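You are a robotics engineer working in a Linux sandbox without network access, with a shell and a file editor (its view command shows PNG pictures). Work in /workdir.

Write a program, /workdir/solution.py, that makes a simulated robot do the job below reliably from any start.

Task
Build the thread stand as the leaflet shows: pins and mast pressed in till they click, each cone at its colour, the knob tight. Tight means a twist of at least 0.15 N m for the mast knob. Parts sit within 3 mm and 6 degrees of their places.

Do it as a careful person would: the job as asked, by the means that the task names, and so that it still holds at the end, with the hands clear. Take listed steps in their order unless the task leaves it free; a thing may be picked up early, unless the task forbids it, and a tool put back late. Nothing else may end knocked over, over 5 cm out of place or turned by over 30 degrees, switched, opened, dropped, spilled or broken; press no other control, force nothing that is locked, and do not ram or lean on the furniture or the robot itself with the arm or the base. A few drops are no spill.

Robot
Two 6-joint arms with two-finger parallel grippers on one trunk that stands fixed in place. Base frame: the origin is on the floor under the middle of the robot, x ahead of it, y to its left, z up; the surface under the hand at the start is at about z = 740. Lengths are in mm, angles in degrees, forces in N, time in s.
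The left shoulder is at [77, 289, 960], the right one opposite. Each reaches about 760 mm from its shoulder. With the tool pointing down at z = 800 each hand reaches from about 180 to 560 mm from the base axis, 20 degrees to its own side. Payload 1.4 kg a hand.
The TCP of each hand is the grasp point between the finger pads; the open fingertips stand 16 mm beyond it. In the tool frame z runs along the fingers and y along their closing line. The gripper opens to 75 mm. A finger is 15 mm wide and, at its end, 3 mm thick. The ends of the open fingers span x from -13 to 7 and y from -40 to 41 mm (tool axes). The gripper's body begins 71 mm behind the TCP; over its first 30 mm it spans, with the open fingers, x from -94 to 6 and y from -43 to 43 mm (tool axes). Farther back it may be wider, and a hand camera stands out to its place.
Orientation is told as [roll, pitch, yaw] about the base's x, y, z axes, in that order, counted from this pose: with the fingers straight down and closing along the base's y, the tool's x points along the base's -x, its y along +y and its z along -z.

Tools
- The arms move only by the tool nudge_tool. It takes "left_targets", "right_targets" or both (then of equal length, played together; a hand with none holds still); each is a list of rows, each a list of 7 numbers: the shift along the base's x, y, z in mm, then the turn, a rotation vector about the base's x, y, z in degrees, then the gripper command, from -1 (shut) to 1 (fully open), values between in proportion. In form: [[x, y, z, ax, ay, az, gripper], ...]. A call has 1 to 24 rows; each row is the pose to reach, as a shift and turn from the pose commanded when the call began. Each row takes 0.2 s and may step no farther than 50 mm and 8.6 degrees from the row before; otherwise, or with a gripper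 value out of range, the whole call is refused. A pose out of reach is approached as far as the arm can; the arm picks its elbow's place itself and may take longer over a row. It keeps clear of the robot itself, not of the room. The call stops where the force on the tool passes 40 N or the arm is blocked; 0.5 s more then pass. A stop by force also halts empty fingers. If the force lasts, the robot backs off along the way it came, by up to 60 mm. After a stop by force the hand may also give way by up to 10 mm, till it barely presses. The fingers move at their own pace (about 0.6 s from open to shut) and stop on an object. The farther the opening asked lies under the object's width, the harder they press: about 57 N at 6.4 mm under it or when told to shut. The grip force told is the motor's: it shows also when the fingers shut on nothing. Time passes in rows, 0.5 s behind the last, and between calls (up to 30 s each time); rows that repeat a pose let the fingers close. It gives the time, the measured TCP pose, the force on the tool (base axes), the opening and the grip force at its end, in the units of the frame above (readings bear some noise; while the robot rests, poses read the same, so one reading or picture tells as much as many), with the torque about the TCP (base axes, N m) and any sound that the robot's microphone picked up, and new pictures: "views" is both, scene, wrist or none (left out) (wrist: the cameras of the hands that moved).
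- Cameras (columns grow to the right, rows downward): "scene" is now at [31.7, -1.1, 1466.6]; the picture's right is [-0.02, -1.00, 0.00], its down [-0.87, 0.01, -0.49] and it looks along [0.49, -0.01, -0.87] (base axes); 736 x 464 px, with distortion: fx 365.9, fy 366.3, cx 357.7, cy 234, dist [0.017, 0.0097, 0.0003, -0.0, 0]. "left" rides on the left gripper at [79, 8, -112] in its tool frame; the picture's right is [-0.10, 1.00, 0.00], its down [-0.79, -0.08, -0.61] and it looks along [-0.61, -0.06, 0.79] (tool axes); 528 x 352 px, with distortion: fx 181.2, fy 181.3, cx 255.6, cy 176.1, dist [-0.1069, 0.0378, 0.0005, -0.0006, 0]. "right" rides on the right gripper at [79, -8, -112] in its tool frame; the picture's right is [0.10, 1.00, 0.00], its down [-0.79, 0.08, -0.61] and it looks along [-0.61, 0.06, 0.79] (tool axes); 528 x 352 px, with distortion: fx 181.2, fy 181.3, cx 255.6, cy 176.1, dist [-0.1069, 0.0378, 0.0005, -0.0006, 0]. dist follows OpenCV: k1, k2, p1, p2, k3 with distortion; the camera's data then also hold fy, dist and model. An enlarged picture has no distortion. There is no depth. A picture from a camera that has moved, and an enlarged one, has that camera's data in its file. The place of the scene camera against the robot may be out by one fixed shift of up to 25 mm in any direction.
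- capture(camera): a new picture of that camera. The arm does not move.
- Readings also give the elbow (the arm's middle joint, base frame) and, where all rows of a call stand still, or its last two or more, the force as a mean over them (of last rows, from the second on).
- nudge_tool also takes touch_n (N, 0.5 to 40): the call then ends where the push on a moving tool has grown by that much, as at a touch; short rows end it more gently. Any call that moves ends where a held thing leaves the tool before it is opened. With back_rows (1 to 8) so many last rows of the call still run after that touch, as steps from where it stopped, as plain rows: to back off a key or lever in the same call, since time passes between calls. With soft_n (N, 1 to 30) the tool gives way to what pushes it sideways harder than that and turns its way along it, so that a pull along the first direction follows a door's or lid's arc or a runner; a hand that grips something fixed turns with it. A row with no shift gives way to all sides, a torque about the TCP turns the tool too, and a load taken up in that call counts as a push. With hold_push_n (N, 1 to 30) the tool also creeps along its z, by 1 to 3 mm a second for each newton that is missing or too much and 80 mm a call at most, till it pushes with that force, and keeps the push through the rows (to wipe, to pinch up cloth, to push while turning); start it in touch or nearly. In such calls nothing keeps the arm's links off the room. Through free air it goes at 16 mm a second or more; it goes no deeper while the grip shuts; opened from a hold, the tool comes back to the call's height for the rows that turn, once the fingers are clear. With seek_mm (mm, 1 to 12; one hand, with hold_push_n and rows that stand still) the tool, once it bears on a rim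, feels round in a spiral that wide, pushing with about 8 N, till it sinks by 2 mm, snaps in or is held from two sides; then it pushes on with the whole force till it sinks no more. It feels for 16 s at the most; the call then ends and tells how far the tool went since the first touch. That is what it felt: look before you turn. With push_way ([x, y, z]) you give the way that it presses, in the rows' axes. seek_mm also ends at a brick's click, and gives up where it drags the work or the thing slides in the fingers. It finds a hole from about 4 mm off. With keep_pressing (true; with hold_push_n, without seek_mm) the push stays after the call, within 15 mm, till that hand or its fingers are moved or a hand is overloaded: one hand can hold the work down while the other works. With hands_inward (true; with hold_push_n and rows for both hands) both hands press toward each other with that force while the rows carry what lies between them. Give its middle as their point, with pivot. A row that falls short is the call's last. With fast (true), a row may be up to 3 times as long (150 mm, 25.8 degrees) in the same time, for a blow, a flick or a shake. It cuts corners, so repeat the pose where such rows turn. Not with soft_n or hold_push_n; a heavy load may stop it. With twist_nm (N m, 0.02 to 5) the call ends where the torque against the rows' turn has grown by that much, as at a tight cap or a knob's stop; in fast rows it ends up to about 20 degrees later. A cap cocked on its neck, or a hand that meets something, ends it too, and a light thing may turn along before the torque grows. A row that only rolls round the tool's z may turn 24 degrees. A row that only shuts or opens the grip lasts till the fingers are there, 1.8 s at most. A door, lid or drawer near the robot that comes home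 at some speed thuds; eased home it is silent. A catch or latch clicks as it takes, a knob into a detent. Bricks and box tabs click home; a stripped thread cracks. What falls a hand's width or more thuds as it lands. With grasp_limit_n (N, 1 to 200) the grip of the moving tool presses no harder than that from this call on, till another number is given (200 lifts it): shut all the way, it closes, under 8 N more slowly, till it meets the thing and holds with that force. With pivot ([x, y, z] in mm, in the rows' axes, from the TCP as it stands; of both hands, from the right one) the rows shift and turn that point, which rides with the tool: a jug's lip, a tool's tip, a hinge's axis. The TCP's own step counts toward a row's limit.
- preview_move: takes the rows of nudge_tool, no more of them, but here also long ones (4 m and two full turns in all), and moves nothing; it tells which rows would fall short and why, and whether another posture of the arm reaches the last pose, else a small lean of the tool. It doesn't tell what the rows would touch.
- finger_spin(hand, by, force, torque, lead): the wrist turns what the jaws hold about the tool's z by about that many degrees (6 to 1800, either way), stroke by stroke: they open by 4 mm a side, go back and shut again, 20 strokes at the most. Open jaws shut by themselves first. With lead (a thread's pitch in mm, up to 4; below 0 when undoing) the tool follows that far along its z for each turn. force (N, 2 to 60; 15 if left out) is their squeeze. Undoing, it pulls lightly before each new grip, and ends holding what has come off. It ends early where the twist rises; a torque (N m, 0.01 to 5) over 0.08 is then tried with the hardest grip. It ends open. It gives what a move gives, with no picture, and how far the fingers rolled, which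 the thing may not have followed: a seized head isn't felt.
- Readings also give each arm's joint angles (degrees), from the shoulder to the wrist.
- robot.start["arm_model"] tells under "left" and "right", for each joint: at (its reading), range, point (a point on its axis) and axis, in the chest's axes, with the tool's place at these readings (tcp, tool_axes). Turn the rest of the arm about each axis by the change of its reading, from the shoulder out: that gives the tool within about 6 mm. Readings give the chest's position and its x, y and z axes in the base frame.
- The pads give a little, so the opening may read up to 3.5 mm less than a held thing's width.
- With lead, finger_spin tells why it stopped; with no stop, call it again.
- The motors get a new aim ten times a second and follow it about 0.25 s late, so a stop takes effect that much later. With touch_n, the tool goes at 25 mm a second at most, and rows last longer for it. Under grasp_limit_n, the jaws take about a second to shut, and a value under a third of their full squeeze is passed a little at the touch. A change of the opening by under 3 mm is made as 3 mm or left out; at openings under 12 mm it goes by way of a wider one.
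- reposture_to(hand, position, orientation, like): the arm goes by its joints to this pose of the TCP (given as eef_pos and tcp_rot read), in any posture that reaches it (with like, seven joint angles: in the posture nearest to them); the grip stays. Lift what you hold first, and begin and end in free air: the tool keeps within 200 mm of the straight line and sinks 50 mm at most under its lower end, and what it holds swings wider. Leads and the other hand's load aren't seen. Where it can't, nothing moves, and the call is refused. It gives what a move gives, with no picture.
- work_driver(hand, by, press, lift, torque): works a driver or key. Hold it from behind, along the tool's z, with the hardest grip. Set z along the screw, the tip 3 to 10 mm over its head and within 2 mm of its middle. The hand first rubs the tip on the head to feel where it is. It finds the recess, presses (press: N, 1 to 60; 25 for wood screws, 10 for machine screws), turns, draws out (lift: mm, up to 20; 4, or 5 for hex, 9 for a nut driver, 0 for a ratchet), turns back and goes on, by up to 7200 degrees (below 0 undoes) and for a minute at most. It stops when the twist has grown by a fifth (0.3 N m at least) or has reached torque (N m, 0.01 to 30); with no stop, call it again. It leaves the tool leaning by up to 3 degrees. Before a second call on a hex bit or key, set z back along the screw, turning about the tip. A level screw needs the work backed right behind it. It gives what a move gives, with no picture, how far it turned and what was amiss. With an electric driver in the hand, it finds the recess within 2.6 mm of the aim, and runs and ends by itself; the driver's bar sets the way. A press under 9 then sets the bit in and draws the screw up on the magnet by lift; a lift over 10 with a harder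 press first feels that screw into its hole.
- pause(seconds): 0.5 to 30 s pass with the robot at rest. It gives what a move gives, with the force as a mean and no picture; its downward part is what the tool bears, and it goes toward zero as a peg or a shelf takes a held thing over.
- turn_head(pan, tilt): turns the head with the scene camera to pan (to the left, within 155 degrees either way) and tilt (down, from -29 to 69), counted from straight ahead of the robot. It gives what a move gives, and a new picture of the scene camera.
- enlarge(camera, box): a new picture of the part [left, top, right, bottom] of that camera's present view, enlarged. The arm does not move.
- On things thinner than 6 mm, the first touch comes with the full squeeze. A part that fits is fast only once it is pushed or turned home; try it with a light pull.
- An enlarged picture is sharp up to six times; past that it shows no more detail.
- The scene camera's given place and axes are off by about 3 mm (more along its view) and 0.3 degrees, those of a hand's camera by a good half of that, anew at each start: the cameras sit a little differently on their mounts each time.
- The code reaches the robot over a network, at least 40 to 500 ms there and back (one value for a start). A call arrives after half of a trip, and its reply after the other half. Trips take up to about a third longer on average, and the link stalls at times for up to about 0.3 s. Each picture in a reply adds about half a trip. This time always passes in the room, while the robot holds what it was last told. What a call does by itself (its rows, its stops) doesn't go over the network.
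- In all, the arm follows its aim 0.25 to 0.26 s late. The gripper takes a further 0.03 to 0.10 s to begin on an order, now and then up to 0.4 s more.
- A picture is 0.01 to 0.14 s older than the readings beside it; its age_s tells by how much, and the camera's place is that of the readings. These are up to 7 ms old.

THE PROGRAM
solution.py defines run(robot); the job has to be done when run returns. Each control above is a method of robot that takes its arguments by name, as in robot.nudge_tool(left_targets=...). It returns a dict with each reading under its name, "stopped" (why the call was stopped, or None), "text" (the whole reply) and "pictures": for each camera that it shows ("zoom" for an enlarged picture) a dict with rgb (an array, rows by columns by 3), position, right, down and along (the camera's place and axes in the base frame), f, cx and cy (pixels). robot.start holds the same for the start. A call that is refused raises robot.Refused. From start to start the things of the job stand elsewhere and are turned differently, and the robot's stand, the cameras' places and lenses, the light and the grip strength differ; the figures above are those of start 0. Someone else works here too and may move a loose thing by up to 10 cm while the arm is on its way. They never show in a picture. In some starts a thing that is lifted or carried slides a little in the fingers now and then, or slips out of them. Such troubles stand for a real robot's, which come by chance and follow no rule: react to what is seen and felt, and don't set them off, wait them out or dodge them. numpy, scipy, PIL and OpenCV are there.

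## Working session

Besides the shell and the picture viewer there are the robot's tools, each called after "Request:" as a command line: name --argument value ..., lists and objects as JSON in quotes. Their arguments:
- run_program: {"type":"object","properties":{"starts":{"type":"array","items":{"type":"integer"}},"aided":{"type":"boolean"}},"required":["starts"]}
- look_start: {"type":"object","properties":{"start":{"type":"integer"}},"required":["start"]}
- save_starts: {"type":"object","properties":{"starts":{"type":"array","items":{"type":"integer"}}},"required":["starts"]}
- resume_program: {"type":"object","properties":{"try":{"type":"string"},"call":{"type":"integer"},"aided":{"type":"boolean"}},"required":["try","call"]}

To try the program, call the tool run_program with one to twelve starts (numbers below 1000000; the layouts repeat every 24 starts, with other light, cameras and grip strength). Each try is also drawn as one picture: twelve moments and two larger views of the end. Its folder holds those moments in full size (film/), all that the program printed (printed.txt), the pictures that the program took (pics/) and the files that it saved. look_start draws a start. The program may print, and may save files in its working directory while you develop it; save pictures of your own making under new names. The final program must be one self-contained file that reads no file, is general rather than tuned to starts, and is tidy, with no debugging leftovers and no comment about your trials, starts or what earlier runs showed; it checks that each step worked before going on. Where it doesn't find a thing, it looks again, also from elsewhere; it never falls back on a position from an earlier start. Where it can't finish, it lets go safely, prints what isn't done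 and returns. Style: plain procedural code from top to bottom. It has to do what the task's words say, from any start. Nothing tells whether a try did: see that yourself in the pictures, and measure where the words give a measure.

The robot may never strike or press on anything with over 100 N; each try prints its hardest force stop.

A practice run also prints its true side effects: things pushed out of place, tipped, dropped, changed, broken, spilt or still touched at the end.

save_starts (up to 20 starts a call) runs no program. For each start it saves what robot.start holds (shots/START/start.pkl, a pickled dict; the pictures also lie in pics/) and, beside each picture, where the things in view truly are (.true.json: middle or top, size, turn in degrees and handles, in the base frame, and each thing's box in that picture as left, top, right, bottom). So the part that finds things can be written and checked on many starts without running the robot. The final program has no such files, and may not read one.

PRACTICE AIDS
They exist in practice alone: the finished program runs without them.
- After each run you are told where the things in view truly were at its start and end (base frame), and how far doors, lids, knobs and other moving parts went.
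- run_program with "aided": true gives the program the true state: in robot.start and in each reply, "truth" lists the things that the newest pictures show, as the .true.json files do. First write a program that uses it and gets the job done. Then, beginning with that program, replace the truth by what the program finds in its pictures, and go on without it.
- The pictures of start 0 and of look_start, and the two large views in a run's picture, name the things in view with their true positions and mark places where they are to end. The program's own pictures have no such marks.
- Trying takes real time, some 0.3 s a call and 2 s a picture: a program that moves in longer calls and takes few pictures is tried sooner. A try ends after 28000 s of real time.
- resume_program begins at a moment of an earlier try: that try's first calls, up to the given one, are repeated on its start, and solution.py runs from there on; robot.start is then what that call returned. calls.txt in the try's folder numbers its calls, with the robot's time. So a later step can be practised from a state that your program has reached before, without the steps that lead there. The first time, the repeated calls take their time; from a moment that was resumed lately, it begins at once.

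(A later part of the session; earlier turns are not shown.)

View /workdir/dev/a.png

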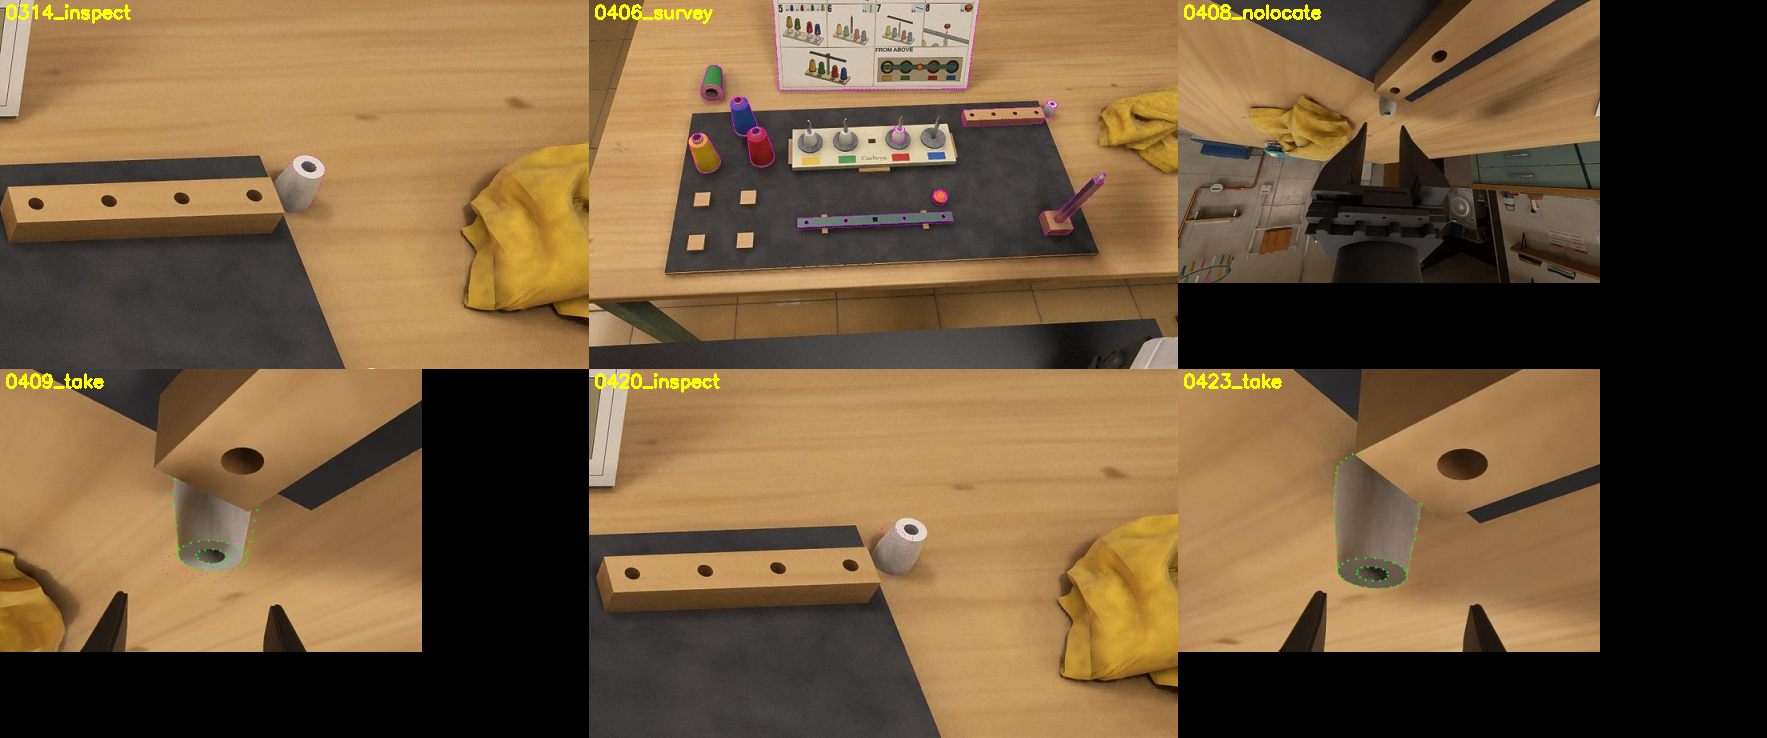

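```bash
cd /workdir/dev; wc -l src/*; cat src/10_head.py src/20_arms.py
```

```text
    94 src/05_dev.py
   112 src/10_head.py
   195 src/20_arms.py
   167 src/30_cameras.py
   239 src/40_shapes.py
   194 src/50_base.py
   314 src/60_parts.py
   161 src/70_plan.py
   383 src/80_handling.py
   100 src/85_survey.py
   157 src/88_knob.py
   140 src/90_job.py
  2256 total
"""Builds the thread stand of the leaflet with two soft arms.

Everything is measured in pictures.  The head camera finds the base and the parts; the hand cameras
find the base again and so tell where the hands truly are, which the motors' readings do not.
Lengths are in mm, angles in degrees.
"""
import contextlib
import functools
import itertools

import cv2
import numpy as np
from scipy.linalg import block_diag
from scipy.ndimage import gaussian_filter1d

UP = np.array([0., 0., 1.])
EYE3 = np.eye(3)
DOWN = np.diag([-1., 1., -1.])
HANDS = ('left', 'right')

# Heights of the table, the mat on it and the top of the stand's base.
TABLE, MAT, DECK = 740., 751., 769.
PIN_HOLES = (122., 52., -52., -122.)

# The state of a run: the robot, its last reading, both arms and all that has been found.
S = {}


class Trouble(Exception):
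    """A step did not work out."""


# ---------------------------------------------------------------- geometry

def turn(vector):
    return cv2.Rodrigues(np.radians(np.asarray(vector, float)))[0]


def turn_of(matrix):
    return np.degrees(cv2.Rodrigues(np.asarray(matrix, float))[0].ravel())


def length(vector):
    return float(np.linalg.norm(vector))


def unit(vector):
    return vector / max(length(vector), 1e-9)


def heading(vector):
    return float(np.degrees(np.arctan2(vector[1], vector[0])))


def wrapped(angle, period=360.):
    return (angle + period / 2) % period - period / 2


def about_z(angle):
    return turn([0, 0, angle])


def leaning(yaw, tilt):
    """The tool pointing down, its tip swung outward by tilt toward the direction yaw."""
    return about_z(yaw) @ turn([0, -tilt, 0]) @ DOWN


def swing(start, end):
    """The shortest turn that brings one direction onto another."""
    axis = np.cross(start, end)
    return turn(unit(axis) * np.degrees(np.arctan2(length(axis), start @ end)))


def compose(a, b):
    """A pose is a place and three axes; both may be stacks of many."""
    return a[0] + (a[1] @ np.asarray(b[0], float)[..., None])[..., 0], a[1] @ b[1]


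def inverse(a):
    back = np.swapaxes(a[1], -1, -2)
    return -(back @ a[0][..., None])[..., 0], back


def stacked(poses):
    return np.array([pose[0] for pose in poses]), np.array([pose[1] for pose in poses])


def raised(pose, height):
    return pose[0] + height * UP, pose[1]


def shifted(pose, shift):
    return pose[0] + shift, pose[1]


def between(a, b, share):
    return a[0] + share * (b[0] - a[0]), turn(share * turn_of(b[1] @ a[1].T)) @ a[1]


def difference(a, b):
    """The shift and the turn that lead from pose b to pose a."""
    return np.r_[a[0] - b[0], turn_of(a[1] @ b[1].T)]


def displaced(pose, step):
    return pose[0] + step[:3], turn(step[3:]) @ pose[1]


def jacobian(function, x, step=1e-3):
    value = function(x)
    return value, np.stack([(function(x + step * e) - value) / step for e in np.eye(len(x))], -1)


# ---------------------------------------------------------------- the arms

UPPER_ARM, FOREARM, FOREARM_BEND, WRIST = 264., 252.24, 13.76, 74.
TCP_FROM_WRIST = np.array([44., 0., 166.3])
JOINT_LOW = np.array([-140., -80., 2., -88., 2., -118.])
JOINT_HIGH = np.array([140., 115., 175., 88., 178., 118.])
JOINT_PLAY = np.array([.05, .27, .12, .52, .52, .55])

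# Spread of the errors of a reading: six joint offsets, a shift, the camera's mount (shift and turn)
# and a remainder (shift and turn) that holds only near the present posture.
ERROR_SPREAD = np.array([.6, .6, .6, 3, 3, 3, 15, 15, 15, .4, .4, .4, .3, .3, .3, .7, .7, .7, .17, .17, .17])

# What play in the joints or a load can add to that remainder.
SLACK = np.r_[np.zeros(15), 3, 3, 3, .8, .8, .8]


def side_of(hand):
    return 1. if hand == 'right' else -1.


def other(hand):
    return 'left' if hand == 'right' else 'right'


def shoulder(hand):
    return S[hand]['shoulder']


def joints(hand, pose):
    """The joint angles for a read pose, and how far the arm is stretched between shoulder and wrist."""
    side = side_of(hand)
    x, y, z = np.moveaxis(pose[0] - pose[1] @ TCP_FROM_WRIST - shoulder(hand), -1, 0)
    azimuth = np.arctan2(y, x)
    ahead, left, up = np.moveaxis(pose[1], (-2, -1), (0, 1))
    outward = np.cos(azimuth) * ahead + np.sin(azimuth) * left
    across = np.cos(azimuth) * left - np.sin(azimuth) * ahead
    sway = -np.arcsin(np.clip(across[2], -1, 1))
    pitch = np.arctan2(outward[2], up[2]) % (2 * np.pi)
    roll = np.arctan2(across[0], across[1])
    out, high = np.hypot(x, y) - 20 - WRIST * np.sin(pitch), z - WRIST * np.cos(pitch)
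    stretch = np.hypot(out, high)
    bend = np.arccos(np.clip((stretch ** 2 - UPPER_ARM ** 2 - FOREARM ** 2) / (2 * UPPER_ARM * FOREARM), -1, 1))
    lift = np.arctan2(out, high) - np.arctan2(FOREARM * np.sin(bend), UPPER_ARM + FOREARM * np.cos(bend))
    elbow = bend + np.radians(FOREARM_BEND)
    angles = [side * azimuth, lift, elbow, pitch - lift - elbow, np.pi / 2 + side * sway, side * roll]
    return np.degrees(np.stack(angles, -1)), stretch


def forward(hand, angles):
    side = side_of(hand)
    slopes = np.radians([angles[1], angles[1] + angles[2] - FOREARM_BEND, angles[1:4].sum()])
    links = np.array([UPPER_ARM, FOREARM, WRIST])
    plane = about_z(side * angles[0])
    axes = plane @ turn([0, angles[1:4].sum(), 0]) @ turn([side * (angles[4] - 90), 0, 0]) @ about_z(side * angles[5])
    wrist = shoulder(hand) + plane @ [20 + links @ np.sin(slopes), 0, links @ np.cos(slopes)]
    return wrist + axes @ TCP_FROM_WRIST, axes


def true_of(hand, read, errors=None):
    """Where the tool truly is at a read pose."""
    e = S[hand]['errors'] if errors is None else errors
    place, axes = forward(hand, joints(hand, read)[0] + e[:6])
    return displaced((place + e[6:9] + axes @ e[9:12], axes @ turn(e[12:15])), e[15:])


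def joints_for(hand, true):
    """The joint readings at which the tool truly has a pose, and the arm's stretch there."""
    e = S[hand]['errors']
    place, axes = displaced(true, -e[15:])
    axes = axes @ turn(-e[12:15])
    angles, stretch = joints(hand, (place - e[6:9] - axes @ e[9:12], axes))
    return angles - e[:6], stretch


def reach_margin(hand, true):
    """What is left to the arm's limits at a pose, in mm of stretch or thirds of a degree."""
    angles, stretch = joints_for(hand, true)
    angular = 3 * np.minimum(angles - JOINT_LOW, JOINT_HIGH - angles).min(-1)
    return np.minimum(np.minimum(512 - stretch, stretch - 170), angular)


def reading(hand):
    roll, pitch, yaw = S['reading'][hand + '_tcp_rot']
    axes = about_z(yaw) @ turn([0, pitch, 0]) @ turn([roll, 0, 0]) @ DOWN
    return np.array(S['reading'][hand + '_eef_pos'], float), axes


def tool(hand):
    return true_of(hand, reading(hand))


def opening(hand):
    return float(S['reading'][hand + '_gripper_width'])


def start_arms():
    for hand in HANDS:
        start = S['robot'].start
        picture = start['pictures'][hand]
        read = reading(hand)
        mount = compose(inverse(read), camera_pose(picture))
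        axis = np.array(start['chest position'], float) + start['arm_model'][hand]['point'][0]
        S[hand] = dict(
            shoulder=np.array([axis[0], axis[1], start['chest position'][2]]), command=read, grip=1., holds=None,
            lost=False, errors=np.zeros(21), doubt=np.diag(ERROR_SPREAD ** 2), checked_at=None, lens=picture,
            mount=mount, told_mount=mount)


def read_angles(hand):
    return joints(hand, reading(hand))[0]


def send(hand, reads, grips=None, views='none', **options):
    """Plays read poses, 24 rows to a call, till something stops the hand; returns the last reply."""
    arm = S[hand]
    grips = [arm['grip']] * len(reads) if grips is None else grips
    for first in range(0, len(reads), 24):
        last = min(first + 24, len(reads)) - 1
        rows = [[float(v) for v in (*difference(reads[k], arm['command']), grips[k])] for k in range(first, last + 1)]
        S['reading'] = reply = S['robot'].nudge_tool(**{hand + '_targets': rows}, views=views, **options)
        S['heard'] += reply['text'].partition('heard:')[2].partition('\n')[0]
        arm['command'], arm['grip'] = reads[last], grips[last]
        if reply['stopped']:
            arm['command'] = reading(hand)
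            arm['lost'] = arm['lost'] or 'left the tool' in reply['stopped']
            break
    return reply


def rows_to(start, end, shift=48., angle=8.3):
    step = difference(end, start)
    count = int(np.ceil(max(length(step[:3]) / shift, length(step[3:]) / angle, 1e-6)))
    return [between(start, end, (k + 1) / count) for k in range(count)]


def drive(hand, postures, rest=1, **options):
    """Commands one set of joint angles after the other, and repeats the last."""
    reads = [S[hand]['command']]
    for angles in postures:
        reads += rows_to(reads[-1], forward(hand, angles))
    return send(hand, reads[1:] + reads[-1:] * rest, **options)


def move(hand, *poses, shift=38., **options):
    """Moves through true poses, with a little more for the joints' friction; returns why it stopped."""
    path = [tool(hand)]
    for pose in poses:
        path += rows_to(path[-1], pose, shift, 7.)
    angles = joints_for(hand, stacked(path))[0]
    return drive(hand, angles[1:] + JOINT_PLAY * np.clip(np.diff(angles, axis=0) / .1, -1, 1), **options)['stopped']


def anchor(hand):
    """In free air the command cannot lie farther off than the joints' friction allows; the rest is sag or drift."""
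    angles = read_angles(hand)
    lead = joints(hand, S[hand]['command'])[0] - angles
    S[hand]['command'] = forward(hand, angles + np.clip(lead, -JOINT_PLAY, JOINT_PLAY))


def miss_of(hand, goal, point):
    """The way from a point of the tool to where a pose would have it."""
    return compose(goal, (point, EYE3))[0] - compose(tool(hand), (point, EYE3))[0]


def joint_slopes(hand, angles, point):
    """How a point of the tool moves with each joint, in mm a degree."""
    return jacobian(lambda a: compose(forward(hand, a), (point, EYE3))[0], angles)[1]


def settle(hand, goal, within=1., point=(0, 0, 0), along=UP, tries=12):
    """Creeps up to a true pose till a point of the tool is near a line through its place, or the tool touches.

    The wrist's joints stick too much for small steps, so these are left to the first three.
    """
    for attempt in range(tries):
        anchor(hand)
        angles, miss = read_angles(hand), miss_of(hand, goal, point)
        askew = length(difference(goal, tool(hand))[3:]) > 1.2 + attempt / 10
        if length(miss - miss[2] * along) < within + attempt / 15 and abs(miss[2]) < 1.5 + attempt / 10 and not askew:
            break
        way = joints_for(hand, goal)[0] - angles
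        if not askew:
            way = np.r_[.8 * np.linalg.solve(joint_slopes(hand, angles, point)[:, :3], miss), 0, 0, 0]
        if drive(hand, [angles + way + JOINT_PLAY * np.clip(way / .1, -1, 1)], rest=2, touch_n=10)['stopped']:
            break
    note('settle', hand, attempt, miss - miss[2] * along, miss[2], difference(goal, tool(hand))[3:])  #DEV


def grip_for(width):
    return float(np.clip(width / 37.5 - 1, -1, 1))


def set_opening(hand, width, **options):
    return send(hand, [S[hand]['command']] * 2, [grip_for(width)] * 2, **options)
```

```bash
cd /workdir/dev; cat src/30_cameras.py src/40_shapes.py
```

```text
# ---------------------------------------------------------------- cameras and edges

GREY = np.array([.33, .34, .33])


def camera_pose(picture):
    axes = np.stack([picture['right'], picture['down'], picture['along']], 1)
    u, _, v = np.linalg.svd(axes)
    return np.array(picture['position'], float), u @ v


def project(view, points, pose=None):
    place, axes = view['pose'] if pose is None else pose
    local = (np.asarray(points, float) - place) @ axes
    depth = np.maximum(local[..., 2], 1.)
    x, y = local[..., 0] / depth, local[..., 1] / depth
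    if 'dist' in view:
        r2 = np.minimum(x * x + y * y, 4.)
        k = 1 + r2 * (view['dist'][0] + r2 * view['dist'][1])
        x, y = k * x, k * y
    return np.stack([view['f'] * x + view['cx'], view.get('fy', view['f']) * y + view['cy']], -1)


def in_view(view, points, border=4):
    height, width = view['rgb'].shape[:2]
    pixels = project(view, points)
    ray = np.asarray(points, float) - view['pose'][0]
    ahead = ray @ view['pose'][1][:, 2] > .4 * np.linalg.norm(ray, axis=-1)
    return ahead & (pixels >= border).all(-1) & (pixels <= [width - 1 - border, height - 1 - border]).all(-1)


def on_level(view, pixels, height):
    """The points at a height that pixels of an undistorted view show."""
    pixels = np.asarray(pixels, float)
    local = np.concatenate([(pixels - [view['cx'], view['cy']]) / view['f'], np.ones(pixels.shape[:-1] + (1,))], -1)
    rays = local @ view['pose'][1].T
    return view['pose'][0] + rays * ((height - view['pose'][0][2]) / np.minimum(rays[..., 2], -.02))[..., None]


def view_of(picture, camera):
    """A picture with its camera's true pose, as far as that is known."""
    view = dict(picture, camera=camera, cx=picture['cx'] - .5, cy=picture['cy'] - .5,
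                image=cv2.GaussianBlur(picture['rgb'].astype(np.float32) / 255, (0, 0), .6))
    if camera == 'scene':
        view['pose'] = displaced(camera_pose(picture), S['head_error'])
    else:
        view['read'] = compose(camera_pose(picture), inverse(S[camera]['told_mount']))
        view['pose'] = compose(true_of(camera, view['read']), S[camera]['mount'])
    view['blocked'] = hand_mask(view)
    return view


def lens_of(camera):
    return S['head'] if camera == 'scene' else S[camera]['lens']


def enlarged(camera, box=None):
    """A sharp picture of a box of a camera's view, or of all of it."""
    height, width = lens_of(camera)['rgb'].shape[:2]
    left, top, right, bottom = (0, 0, width - 1, height - 1) if box is None else box
    wide = min(max(right - left, (bottom - top) * width / height, width / 6), width - 1)
    high = wide * (height - 1) / (width - 1)
    x = np.clip((left + right - wide) / 2, 0, width - 1 - wide)
    y = np.clip((top + bottom - high) / 2, 0, height - 1 - high)
    reply = S['robot'].enlarge(camera=camera, box=[float(v) for v in (x, y, x + wide, y + high)])
    return view_of(reply['pictures']['zoom'], camera)


def close_up(camera, points, margin=10.):
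    """A sharp picture that just shows the points, with a margin in mm round them."""
    lens = lens_of(camera)
    pose = displaced(camera_pose(lens), S['head_error']) if camera == 'scene' else compose(tool(camera), S[camera]['mount'])
    points = np.atleast_2d(points)
    pixels = project(lens, points, pose)
    spare = margin * lens['f'] / np.linalg.norm(points - pose[0], axis=1).min()
    return enlarged(camera, np.r_[pixels.min(0) - spare, pixels.max(0) + spare])


# An edge sample is a row: its point, the way out of the shape, the way along the edge, and the colour
# step expected on the way out (zeros: any step).

def line_edge(start, end, outward, spacing, step=(0, 0, 0)):
    start, end = np.asarray(start, float), np.asarray(end, float)
    count = max(2, int(length(end - start) / spacing))
    points = start + ((np.arange(count) + .7) / (count + .4))[:, None] * (end - start)
    return np.c_[points, np.tile(np.r_[outward, unit(end - start), step], (count, 1))]


def box_edges(x0, x1, y0, y1, z, spacing, step=(0, 0, 0)):
    return np.vstack([line_edge((x0, y0, z), (x1, y0, z), (0, -1, 0), spacing, step),
                      line_edge((x1, y0, z), (x1, y1, z), (1, 0, 0), spacing, step),
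                      line_edge((x1, y1, z), (x0, y1, z), (0, 1, 0), spacing, step),
                      line_edge((x0, y1, z), (x0, y0, z), (-1, 0, 0), spacing, step)])


def ring_edge(centre, radius, count, step=(0, 0, 0)):
    angles = (np.arange(count) + .5) * 2 * np.pi / count
    outward = np.c_[np.cos(angles), np.sin(angles), np.zeros(count)]
    return np.c_[centre + radius * outward, outward, np.cross(UP, outward), np.tile(step, (count, 1))]


def placed(edges, pose):
    place, axes = pose
    return np.c_[edges[:, :3] @ axes.T + place, edges[:, 3:6] @ axes.T, edges[:, 6:9] @ axes.T, edges[:, 9:]]


def edge_normals(view, edges, pose=None):
    pixels = project(view, edges[:, :3], pose)
    along = project(view, edges[:, :3] + .05 * edges[:, 6:9], pose) - pixels
    outward = project(view, edges[:, :3] + .05 * edges[:, 3:6], pose) - pixels
    normals = np.c_[along[:, 1], -along[:, 0]] / np.maximum(np.linalg.norm(along, axis=1), 1e-9)[:, None]
    return pixels, normals * np.where((normals * outward).sum(1) < 0, -1, 1)[:, None]


def find_edges(view, edges, reach, pose=None):
    """Looks across each edge sample, by up to reach pixels: the pixels found, their normals, which were."""
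    pixels, normals = edge_normals(view, edges, pose)
    offsets = np.arange(-np.ceil(reach) - 2, np.ceil(reach) + 2.1, .5)
    spots = (pixels[:, None] + offsets[:, None] * normals[:, None]).astype(np.float32)
    colours = cv2.remap(view['image'], spots[..., 0], spots[..., 1], cv2.INTER_LINEAR, borderMode=cv2.BORDER_REPLICATE)
    slopes = 2 * gaussian_filter1d(colours, max(1.6, reach / 5), axis=1, order=1)
    signed = edges[:, 9:].any(1)[:, None]
    strength = np.where(signed, (slopes * edges[:, None, 9:]).sum(2), .6 * np.linalg.norm(slopes, axis=2))
    before, here, after = strength[:, 3:-5], strength[:, 4:-4], strength[:, 5:-3]
    score = np.where((here >= before) & (here > after) & (here > .008), np.sqrt(np.abs(here)), 0)
    best = (score * np.exp(-.5 * (offsets[4:-4] / reach) ** 2)).argmax(1)
    rows = np.arange(len(edges))
    a, b, c = before[rows, best], here[rows, best], after[rows, best]
    offset = offsets[4:-4][best] + np.clip(.25 * (a - c) / np.minimum(a - 2 * b + c, -1e-9), -.5, .5)
    return pixels + offset[:, None] * normals, normals, score[rows, best] > 0


def fit_edges(scenes, prior, reaches, start=None):
    """Fits numbers with a prior spread (a covariance) to edges in pictures.

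    scenes(x) lists (view, edges, camera pose); the reaches are pixels of the sharpest view.  Returns the numbers,
    what the pictures alone tell of them (an information matrix), and the share and the number of the samples
    that lie on an edge.
    """
    stiffness = np.linalg.inv(prior)
    x = np.zeros(len(prior)) if start is None else np.array(start, float)
    told, good = 0 * prior, np.zeros(0, bool)
    for reach in reaches:
        shown = [scene for scene in scenes(x) if len(scene[1])]
        if not shown:
            break
        sizes = [view['f'] / np.linalg.norm(edges[:, :3] - pose[0], axis=1).min() for view, edges, pose in shown]
        found = [find_edges(view, edges, max(1.5, reach * size / max(sizes)), pose)
                 for (view, edges, pose), size in zip(shown, sizes)]
        pixels, normals, seen = (np.concatenate(part) for part in zip(*found))

        def misses(numbers):
            drawn = np.vstack([project(view, edges[:, :3], pose) for view, edges, pose in scenes(numbers)])
            return ((drawn - pixels) * normals).sum(1)

        miss, slope = jacobian(misses, x)
        scale = max(.35, reach / 4)
        step = np.zeros(len(x))
        for _ in range(6):
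            weight = seen / (1 + ((miss + slope @ step) / scale) ** 2) / (2.5 * scale) ** 2
            told = slope.T * weight @ slope
            step = -np.linalg.solve(told + stiffness, slope.T * weight @ miss + stiffness @ x)
        x = x + step
        good = seen & (np.abs(miss + slope @ step) < 1.)
    return x, told, float(good.mean()) if len(good) else 0., int(good.sum())


# ---------------------------------------------------------------- shapes

# A thing is a dict with its kind and its pose: the middle of its foot, and its axes with z along it.
# It is made of pieces, each from one height to another: round with two radii, or square with two half sides.
SHAPES = {
    'pin': (('round', 0, 2.5, 2.8, 4), ('round', 2.5, 74, 4, 4), ('round', 74, 82, 4, 1.5)),
    'disc': (('round', 0, 4.8, 24.8, 24.8),),
    'holder': (('round', 0, 9.5, 12.5, 12.5), ('round', 9.5, 30.2, 12.5, 9.5)),
    'cone': (('round', 0, 75.5, 24.2, 17.2), ('round', 75.5, 86, 9, 8.5)),
    'mast': (('square', 0, 1.5, 3.7, 5.7), ('square', 1.5, 160.3, 5, 7), ('square', 160.3, 165, 4, 4),
             ('round', 165, 176.5, 3, 3)),
    'bar': (('square', 0, 8, 9, 138),),
    'knob': (('round', 0, 6, 7, 7), ('round', 6, 16.3, 12.7, 12.7), ('round', 16.3, 19.3, 11.5, 7.9)),
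    'base': (('square', 0, 18, 45.5, 158),),
    'rack': (('square', 0, 20.4, 14, 82),),
    'block': (('square', 0, 23, 18, 20),),
    'pedestal': (('round', 0, 7, 20, 20),),
    'cleats': (('square', 0, 10, 54, 166),),
    'mat': (('square', 0, 11, 174, 374),),
    'leaflet': (('square', 0, 302, 1, 212),),
    'plate': (('square', 0, 150, 150, 415),),
}

# The mouths of the holes in a thing: at which height, how far along y, and their radius.
MOUTHS = {
    'disc': ((0, 0, 4.8), (4.8, 0, 4.8)),
    'holder': ((0, 0, 4.4), (30.2, 0, 4.4)),
    'cone': ((0, 0, 14), (86, 0, 6.8)),
    'bar': tuple((z, y, 3.6) for z in (0, 8) for y in PIN_HOLES),
    'knob': ((0, 0, 3.2),),
}


def distance_to(thing, points):
    """How far points lie outside a thing (inside: below zero)."""
    local = (points - thing['pose'][0]) @ thing['pose'][1]
    x, y, z = np.abs(local[..., 0]), np.abs(local[..., 1]), local[..., 2]
    distance = np.inf
    for form, low, high, a, b in SHAPES[thing['kind']]:
        if form == 'round':
            across = np.hypot(x, y) - np.interp(z, (low, high), (a, b))
        else:
            across = np.hypot(np.maximum(x - a, 0), np.maximum(y - b, 0)) + np.minimum(np.maximum(x - a, y - b), 0)
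        along = np.maximum(low - z, z - high)
        outside = np.hypot(np.maximum(across, 0), np.maximum(along, 0))
        distance = np.minimum(distance, outside + np.minimum(np.maximum(across, along), 0))
    return distance


def height_of(kind):
    return SHAPES[kind][-1][2]


def is_round(kind):
    return SHAPES[kind][0][0] == 'round'


@functools.cache
def hull_points(kind):
    """Points all over the outside of a thing, in its own axes."""
    points = []
    for form, low, high, a, b in SHAPES[kind]:
        for share in np.linspace(0, 1, 2 + int((high - low) / 25)):
            z = low + share * (high - low)
            if form == 'round':
                points += list(ring_edge(z * UP, a + share * (b - a), 16 if a > 5 else 8)[:, :3])
            else:
                points += [(x, y, z) for x in (-a, a) for y in np.linspace(-b, b, 2 + int(b / 10))]
    return np.array(points, float)


@functools.cache
def size_of(kind):
    """The radius of a ball that holds a thing."""
    return float(np.linalg.norm(hull_points(kind) - height_of(kind) / 2 * UP, axis=1).max())


def hull_of(thing):
    return hull_points(thing['kind']) @ thing['pose'][1].T + thing['pose'][0]


def point_of(thing, height):
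    return thing['pose'][0] + thing['pose'][1][:, 2] * height


def middle_of(thing):
    return point_of(thing, height_of(thing['kind']) / 2)


def outline(thing, eye, spacing):
    """The edges of a thing that show from a place, in its own axes."""
    kind, eye = thing['kind'], (eye - thing['pose'][0]) @ thing['pose'][1]
    edges = []
    for form, low, high, a, b in SHAPES[kind]:
        if form == 'square':
            edges += [box_edges(-a, a, -b, b, z, spacing) for z in (low, high)]
            edges += [line_edge((x, y, low), (x, y, high), (x, y, 0), spacing) for x in (-a, a) for y in (-b, b)]
            continue
        edges += [ring_edge(z * UP, radius, 4 + int(6.3 * radius / spacing)) for z, radius in ((low, a), (high, b))
                  if kind in ('cone', 'knob') or z in (0, height_of(kind))]
        facing = (a + (b - a) / (high - low) * (eye[2] - low)) / max(length(eye[:2]), 1e-6)
        for side in (-1, 1) if abs(facing) < 1 else ():
            out = about_z(heading(eye) + side * np.degrees(np.arccos(facing)))[:, 0]
            edges.append(line_edge(a * out + low * UP, b * out + high * UP, out, spacing))
    edges += [ring_edge(np.array([0, y, z]), radius, 4 + int(6.3 * radius / spacing)) for z, y, radius in MOUTHS.get(kind, ())]
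    edges = np.vstack(edges)
    rays = eye - edges[:, :3]
    steps = 2 * size_of(kind) * .65 ** np.arange(12)[:, None] / np.linalg.norm(rays, axis=1)[:, None, None]
    depth = distance_to(dict(kind=kind, pose=(np.zeros(3), EYE3)), edges[:, None, :3] + steps * rays[:, None])
    return edges[depth.min(1) > -.12]


# A finger's sections from its tip back: z, the least x and the thickness (tool axes).
FINGER = np.array([(16, -9, 3), (0, -18, 7), (-20, -30, 14), (-42, -48, 24), (-60, -56, 26)], float)

# A finger's outline as its hand's camera sees it: lines from point to point, and the way out along y.
FINGER_OUTLINE = (((4.8, 3.8, 14.8), (4.8, 7.9, -8.2), 1), ((4.8, 9.5, -13.2), (4.8, 15.8, -28.2), 1),
                  ((4.8, 0, 14.8), (-5.7, 0, 14.8), -1), ((-5.7, 0, 14.8), (-25.3, 0, -10.2), -1))

# Boxes round the gripper's body, the wrist and the hand's camera: from and to along the tool's x, y and z.
HAND_BOXES = (((-94, 6), (-55, 55), (-115, -60)), ((-90, 2), (-48, 48), (-240, -115)),
              ((0, 105), (-32, 32), (-145, -90)))


def finger_points(width):
    """Points all over the two fingers, in the tool's axes."""
    points = []
    for z in (16, 8, 0, -10, -20, -31, -42, -52, -60):
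        low, thick = (np.interp(-z, -FINGER[:, 0], FINGER[:, k]) for k in (1, 2))
        points += [(x, y + width / 2, z) for x in np.linspace(low, 5, 2 + int(-low / 15)) for y in (0, thick)]
    return np.array(points), np.array(points) * [1, -1, 1]


def hand_balls(hand):
    """Balls (x, y, z, radius) in the tool's axes that cover the shut hand, and how each goes along as it opens."""
    lens, axes = S[hand]['mount']
    camera = lens - 11 * axes[:, 2]
    body = [(x, y, -73, 12) for x in (-84, -64, -44, -24, -4) for y in (-42, -14, 14, 42)]
    body += [(-44, 0, -112, 32), (-44, 0, -150, 34), (-44, 0, -185, 45), (-85, 0, -105, 18), (*camera, 19)]
    body += [(x, camera[1], -124, 10) for x in (5, 25, 45, 65)]
    fingers = finger_points(0)
    balls = np.vstack([np.c_[np.vstack(fingers), np.zeros(2 * len(fingers[0]))], body])
    return balls, np.r_[np.repeat([.5, -.5], len(fingers[0])), np.zeros(len(body))]


def forearm_points(hand, poses):
    """Points along the forearm and the wrist, for a stack of the tool's poses."""
    first, second, third, fourth = np.radians(joints_for(hand, poses)[0].T[:4])
    slopes = np.stack([second, second + third - np.radians(FOREARM_BEND), second + third + fourth], 1)
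    links = np.array([(UPPER_ARM, FOREARM * share, 0) for share in (.4, .6, .8, 1)] + [(UPPER_ARM, FOREARM, WRIST)]).T
    out, azimuth = 20 + np.sin(slopes) @ links, side_of(hand) * first[:, None]
    points = np.stack([out * np.cos(azimuth), out * np.sin(azimuth), np.cos(slopes) @ links], -1)
    return points + shoulder(hand) + S[hand]['errors'][6:9]


def gaps(points, radii, things, far=40.):
    """For each row of balls, the least gap to any of the things, up to far."""
    least = np.full(len(points), float(far))
    low, high = points.min(1) - radii.max() - far, points.max(1) + radii.max() + far
    for thing in things:
        hull = hull_of(thing)
        rows = np.flatnonzero((low < hull.max(0)).all(1) & (high > hull.min(0)).all(1))
        offsets = np.abs(points[rows] - (hull.max(0) + hull.min(0)) / 2) - np.ptp(hull, axis=0) / 2
        row, column = np.nonzero(np.maximum(np.maximum(offsets[..., 0], offsets[..., 1]), offsets[..., 2]) < radii + far)
        np.minimum.at(least, rows[row], distance_to(thing, points[rows[row], column]) - radii[column])
    return least


def arm_points(hand, poses, widths):
    """The balls of a hand and its forearm in the room, for a stack of poses: their middles and their radii."""
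    balls, spread = hand_balls(hand)
    points = balls[:, :3] @ np.swapaxes(poses[1], 1, 2) + poses[0][:, None]
    points += spread[:, None] * (np.reshape(widths, (-1, 1)) * poses[1][:, :, 1])[:, None]
    forearm = forearm_points(hand, poses)
    return np.concatenate([points, forearm], 1), np.r_[balls[:, 3], np.full(forearm.shape[1], 40.)]


def standing_things(without=()):
    held = [S[hand]['holds'] for hand in HANDS]
    return [thing for thing in S['fixed'] + S['parts']
            if thing['pose'] is not None and not any(thing is t for t in (*without, *held))]


def held_pose(hand, tool_pose=None):
    return compose(tool(hand) if tool_pose is None else tool_pose, S[hand]['holds']['in_hand'])


def bulk(hand, poses):
    """The balls of a hand, its forearm and its load, for a stack of poses: their middles and their radii."""
    points, radii = arm_points(hand, poses, max(opening(hand), 37.5 * (S[hand]['grip'] + 1)))
    held = S[hand]['holds']
    if held is None:
        return points, radii
    load = hull_of(dict(held, pose=held['in_hand'])) @ np.swapaxes(poses[1], 1, 2) + poses[0][:, None]
    return np.concatenate([points, load], 1), np.r_[radii, np.zeros(load.shape[1])]


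def hand_mask(view):
    """Marks the pixels that a hand covers: the camera's own, or for the head camera one that holds a thing."""
    mask = np.zeros(view['rgb'].shape[:2], np.uint8)
    for hand in HANDS:
        own = view['camera'] == hand
        if own or (view['camera'] == 'scene' and S[hand]['holds'] is not None):
            eye = S[hand]['mount'] if own else compose(inverse(tool(hand)), view['pose'])
            boxes = [list(itertools.product(*box)) for box in HAND_BOXES[:1 if own else 3]]
            for piece in (*finger_points(opening(hand)), *boxes):
                corners = np.clip(project(view, piece, eye), -9000, 9000)
                cv2.fillConvexPoly(mask, cv2.convexHull(corners.astype(np.int32)), 1)
            mask = cv2.dilate(mask, np.ones((int(4 * view['f'] / length(eye[0])) | 1,) * 2, np.uint8))
    return mask


def hidden(view, points, without=()):
    """Which points other things or a hand hide in a view."""
    eye = view['pose'][0]
    rays = eye - points
    far = np.linalg.norm(rays, axis=1)
    rays = rays / far[:, None]
    things = [thing for thing in standing_things(without) if thing['kind'] not in ('plate', 'mat', 'cleats', 'pedestal')]
    things += [dict(kind=S[hand]['holds']['kind'], pose=held_pose(hand)) for hand in HANDS
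               if S[hand]['holds'] is not None and not any(S[hand]['holds'] is t for t in without)]
    covered = np.zeros(len(points), bool)
    for thing in things:
        size = size_of(thing['kind'])
        closest = ((middle_of(thing) - points) * rays).sum(1)
        near = np.linalg.norm(points + closest[:, None] * rays - middle_of(thing), axis=1) < size + 2
        if near.any():
            steps = np.clip(closest[near, None] + np.arange(-size, size + 3, 3.), 4, far[near, None])
            gaps = distance_to(thing, points[near, None] + steps[..., None] * rays[near, None]).min(1)
            covered[near] |= gaps < (-.5 if thing['kind'] in ('base', 'disc') else 1.)
    u, v = np.clip(project(view, points), 0, np.array(view['blocked'].shape[::-1]) - 1).astype(int).T
    return covered | (view['blocked'][v, u] > 0)


def visible(view, edges, without=()):
    keep = in_view(view, edges[:, :3])
    keep[keep] = ~hidden(view, edges[keep, :3], without)
    return keep
```

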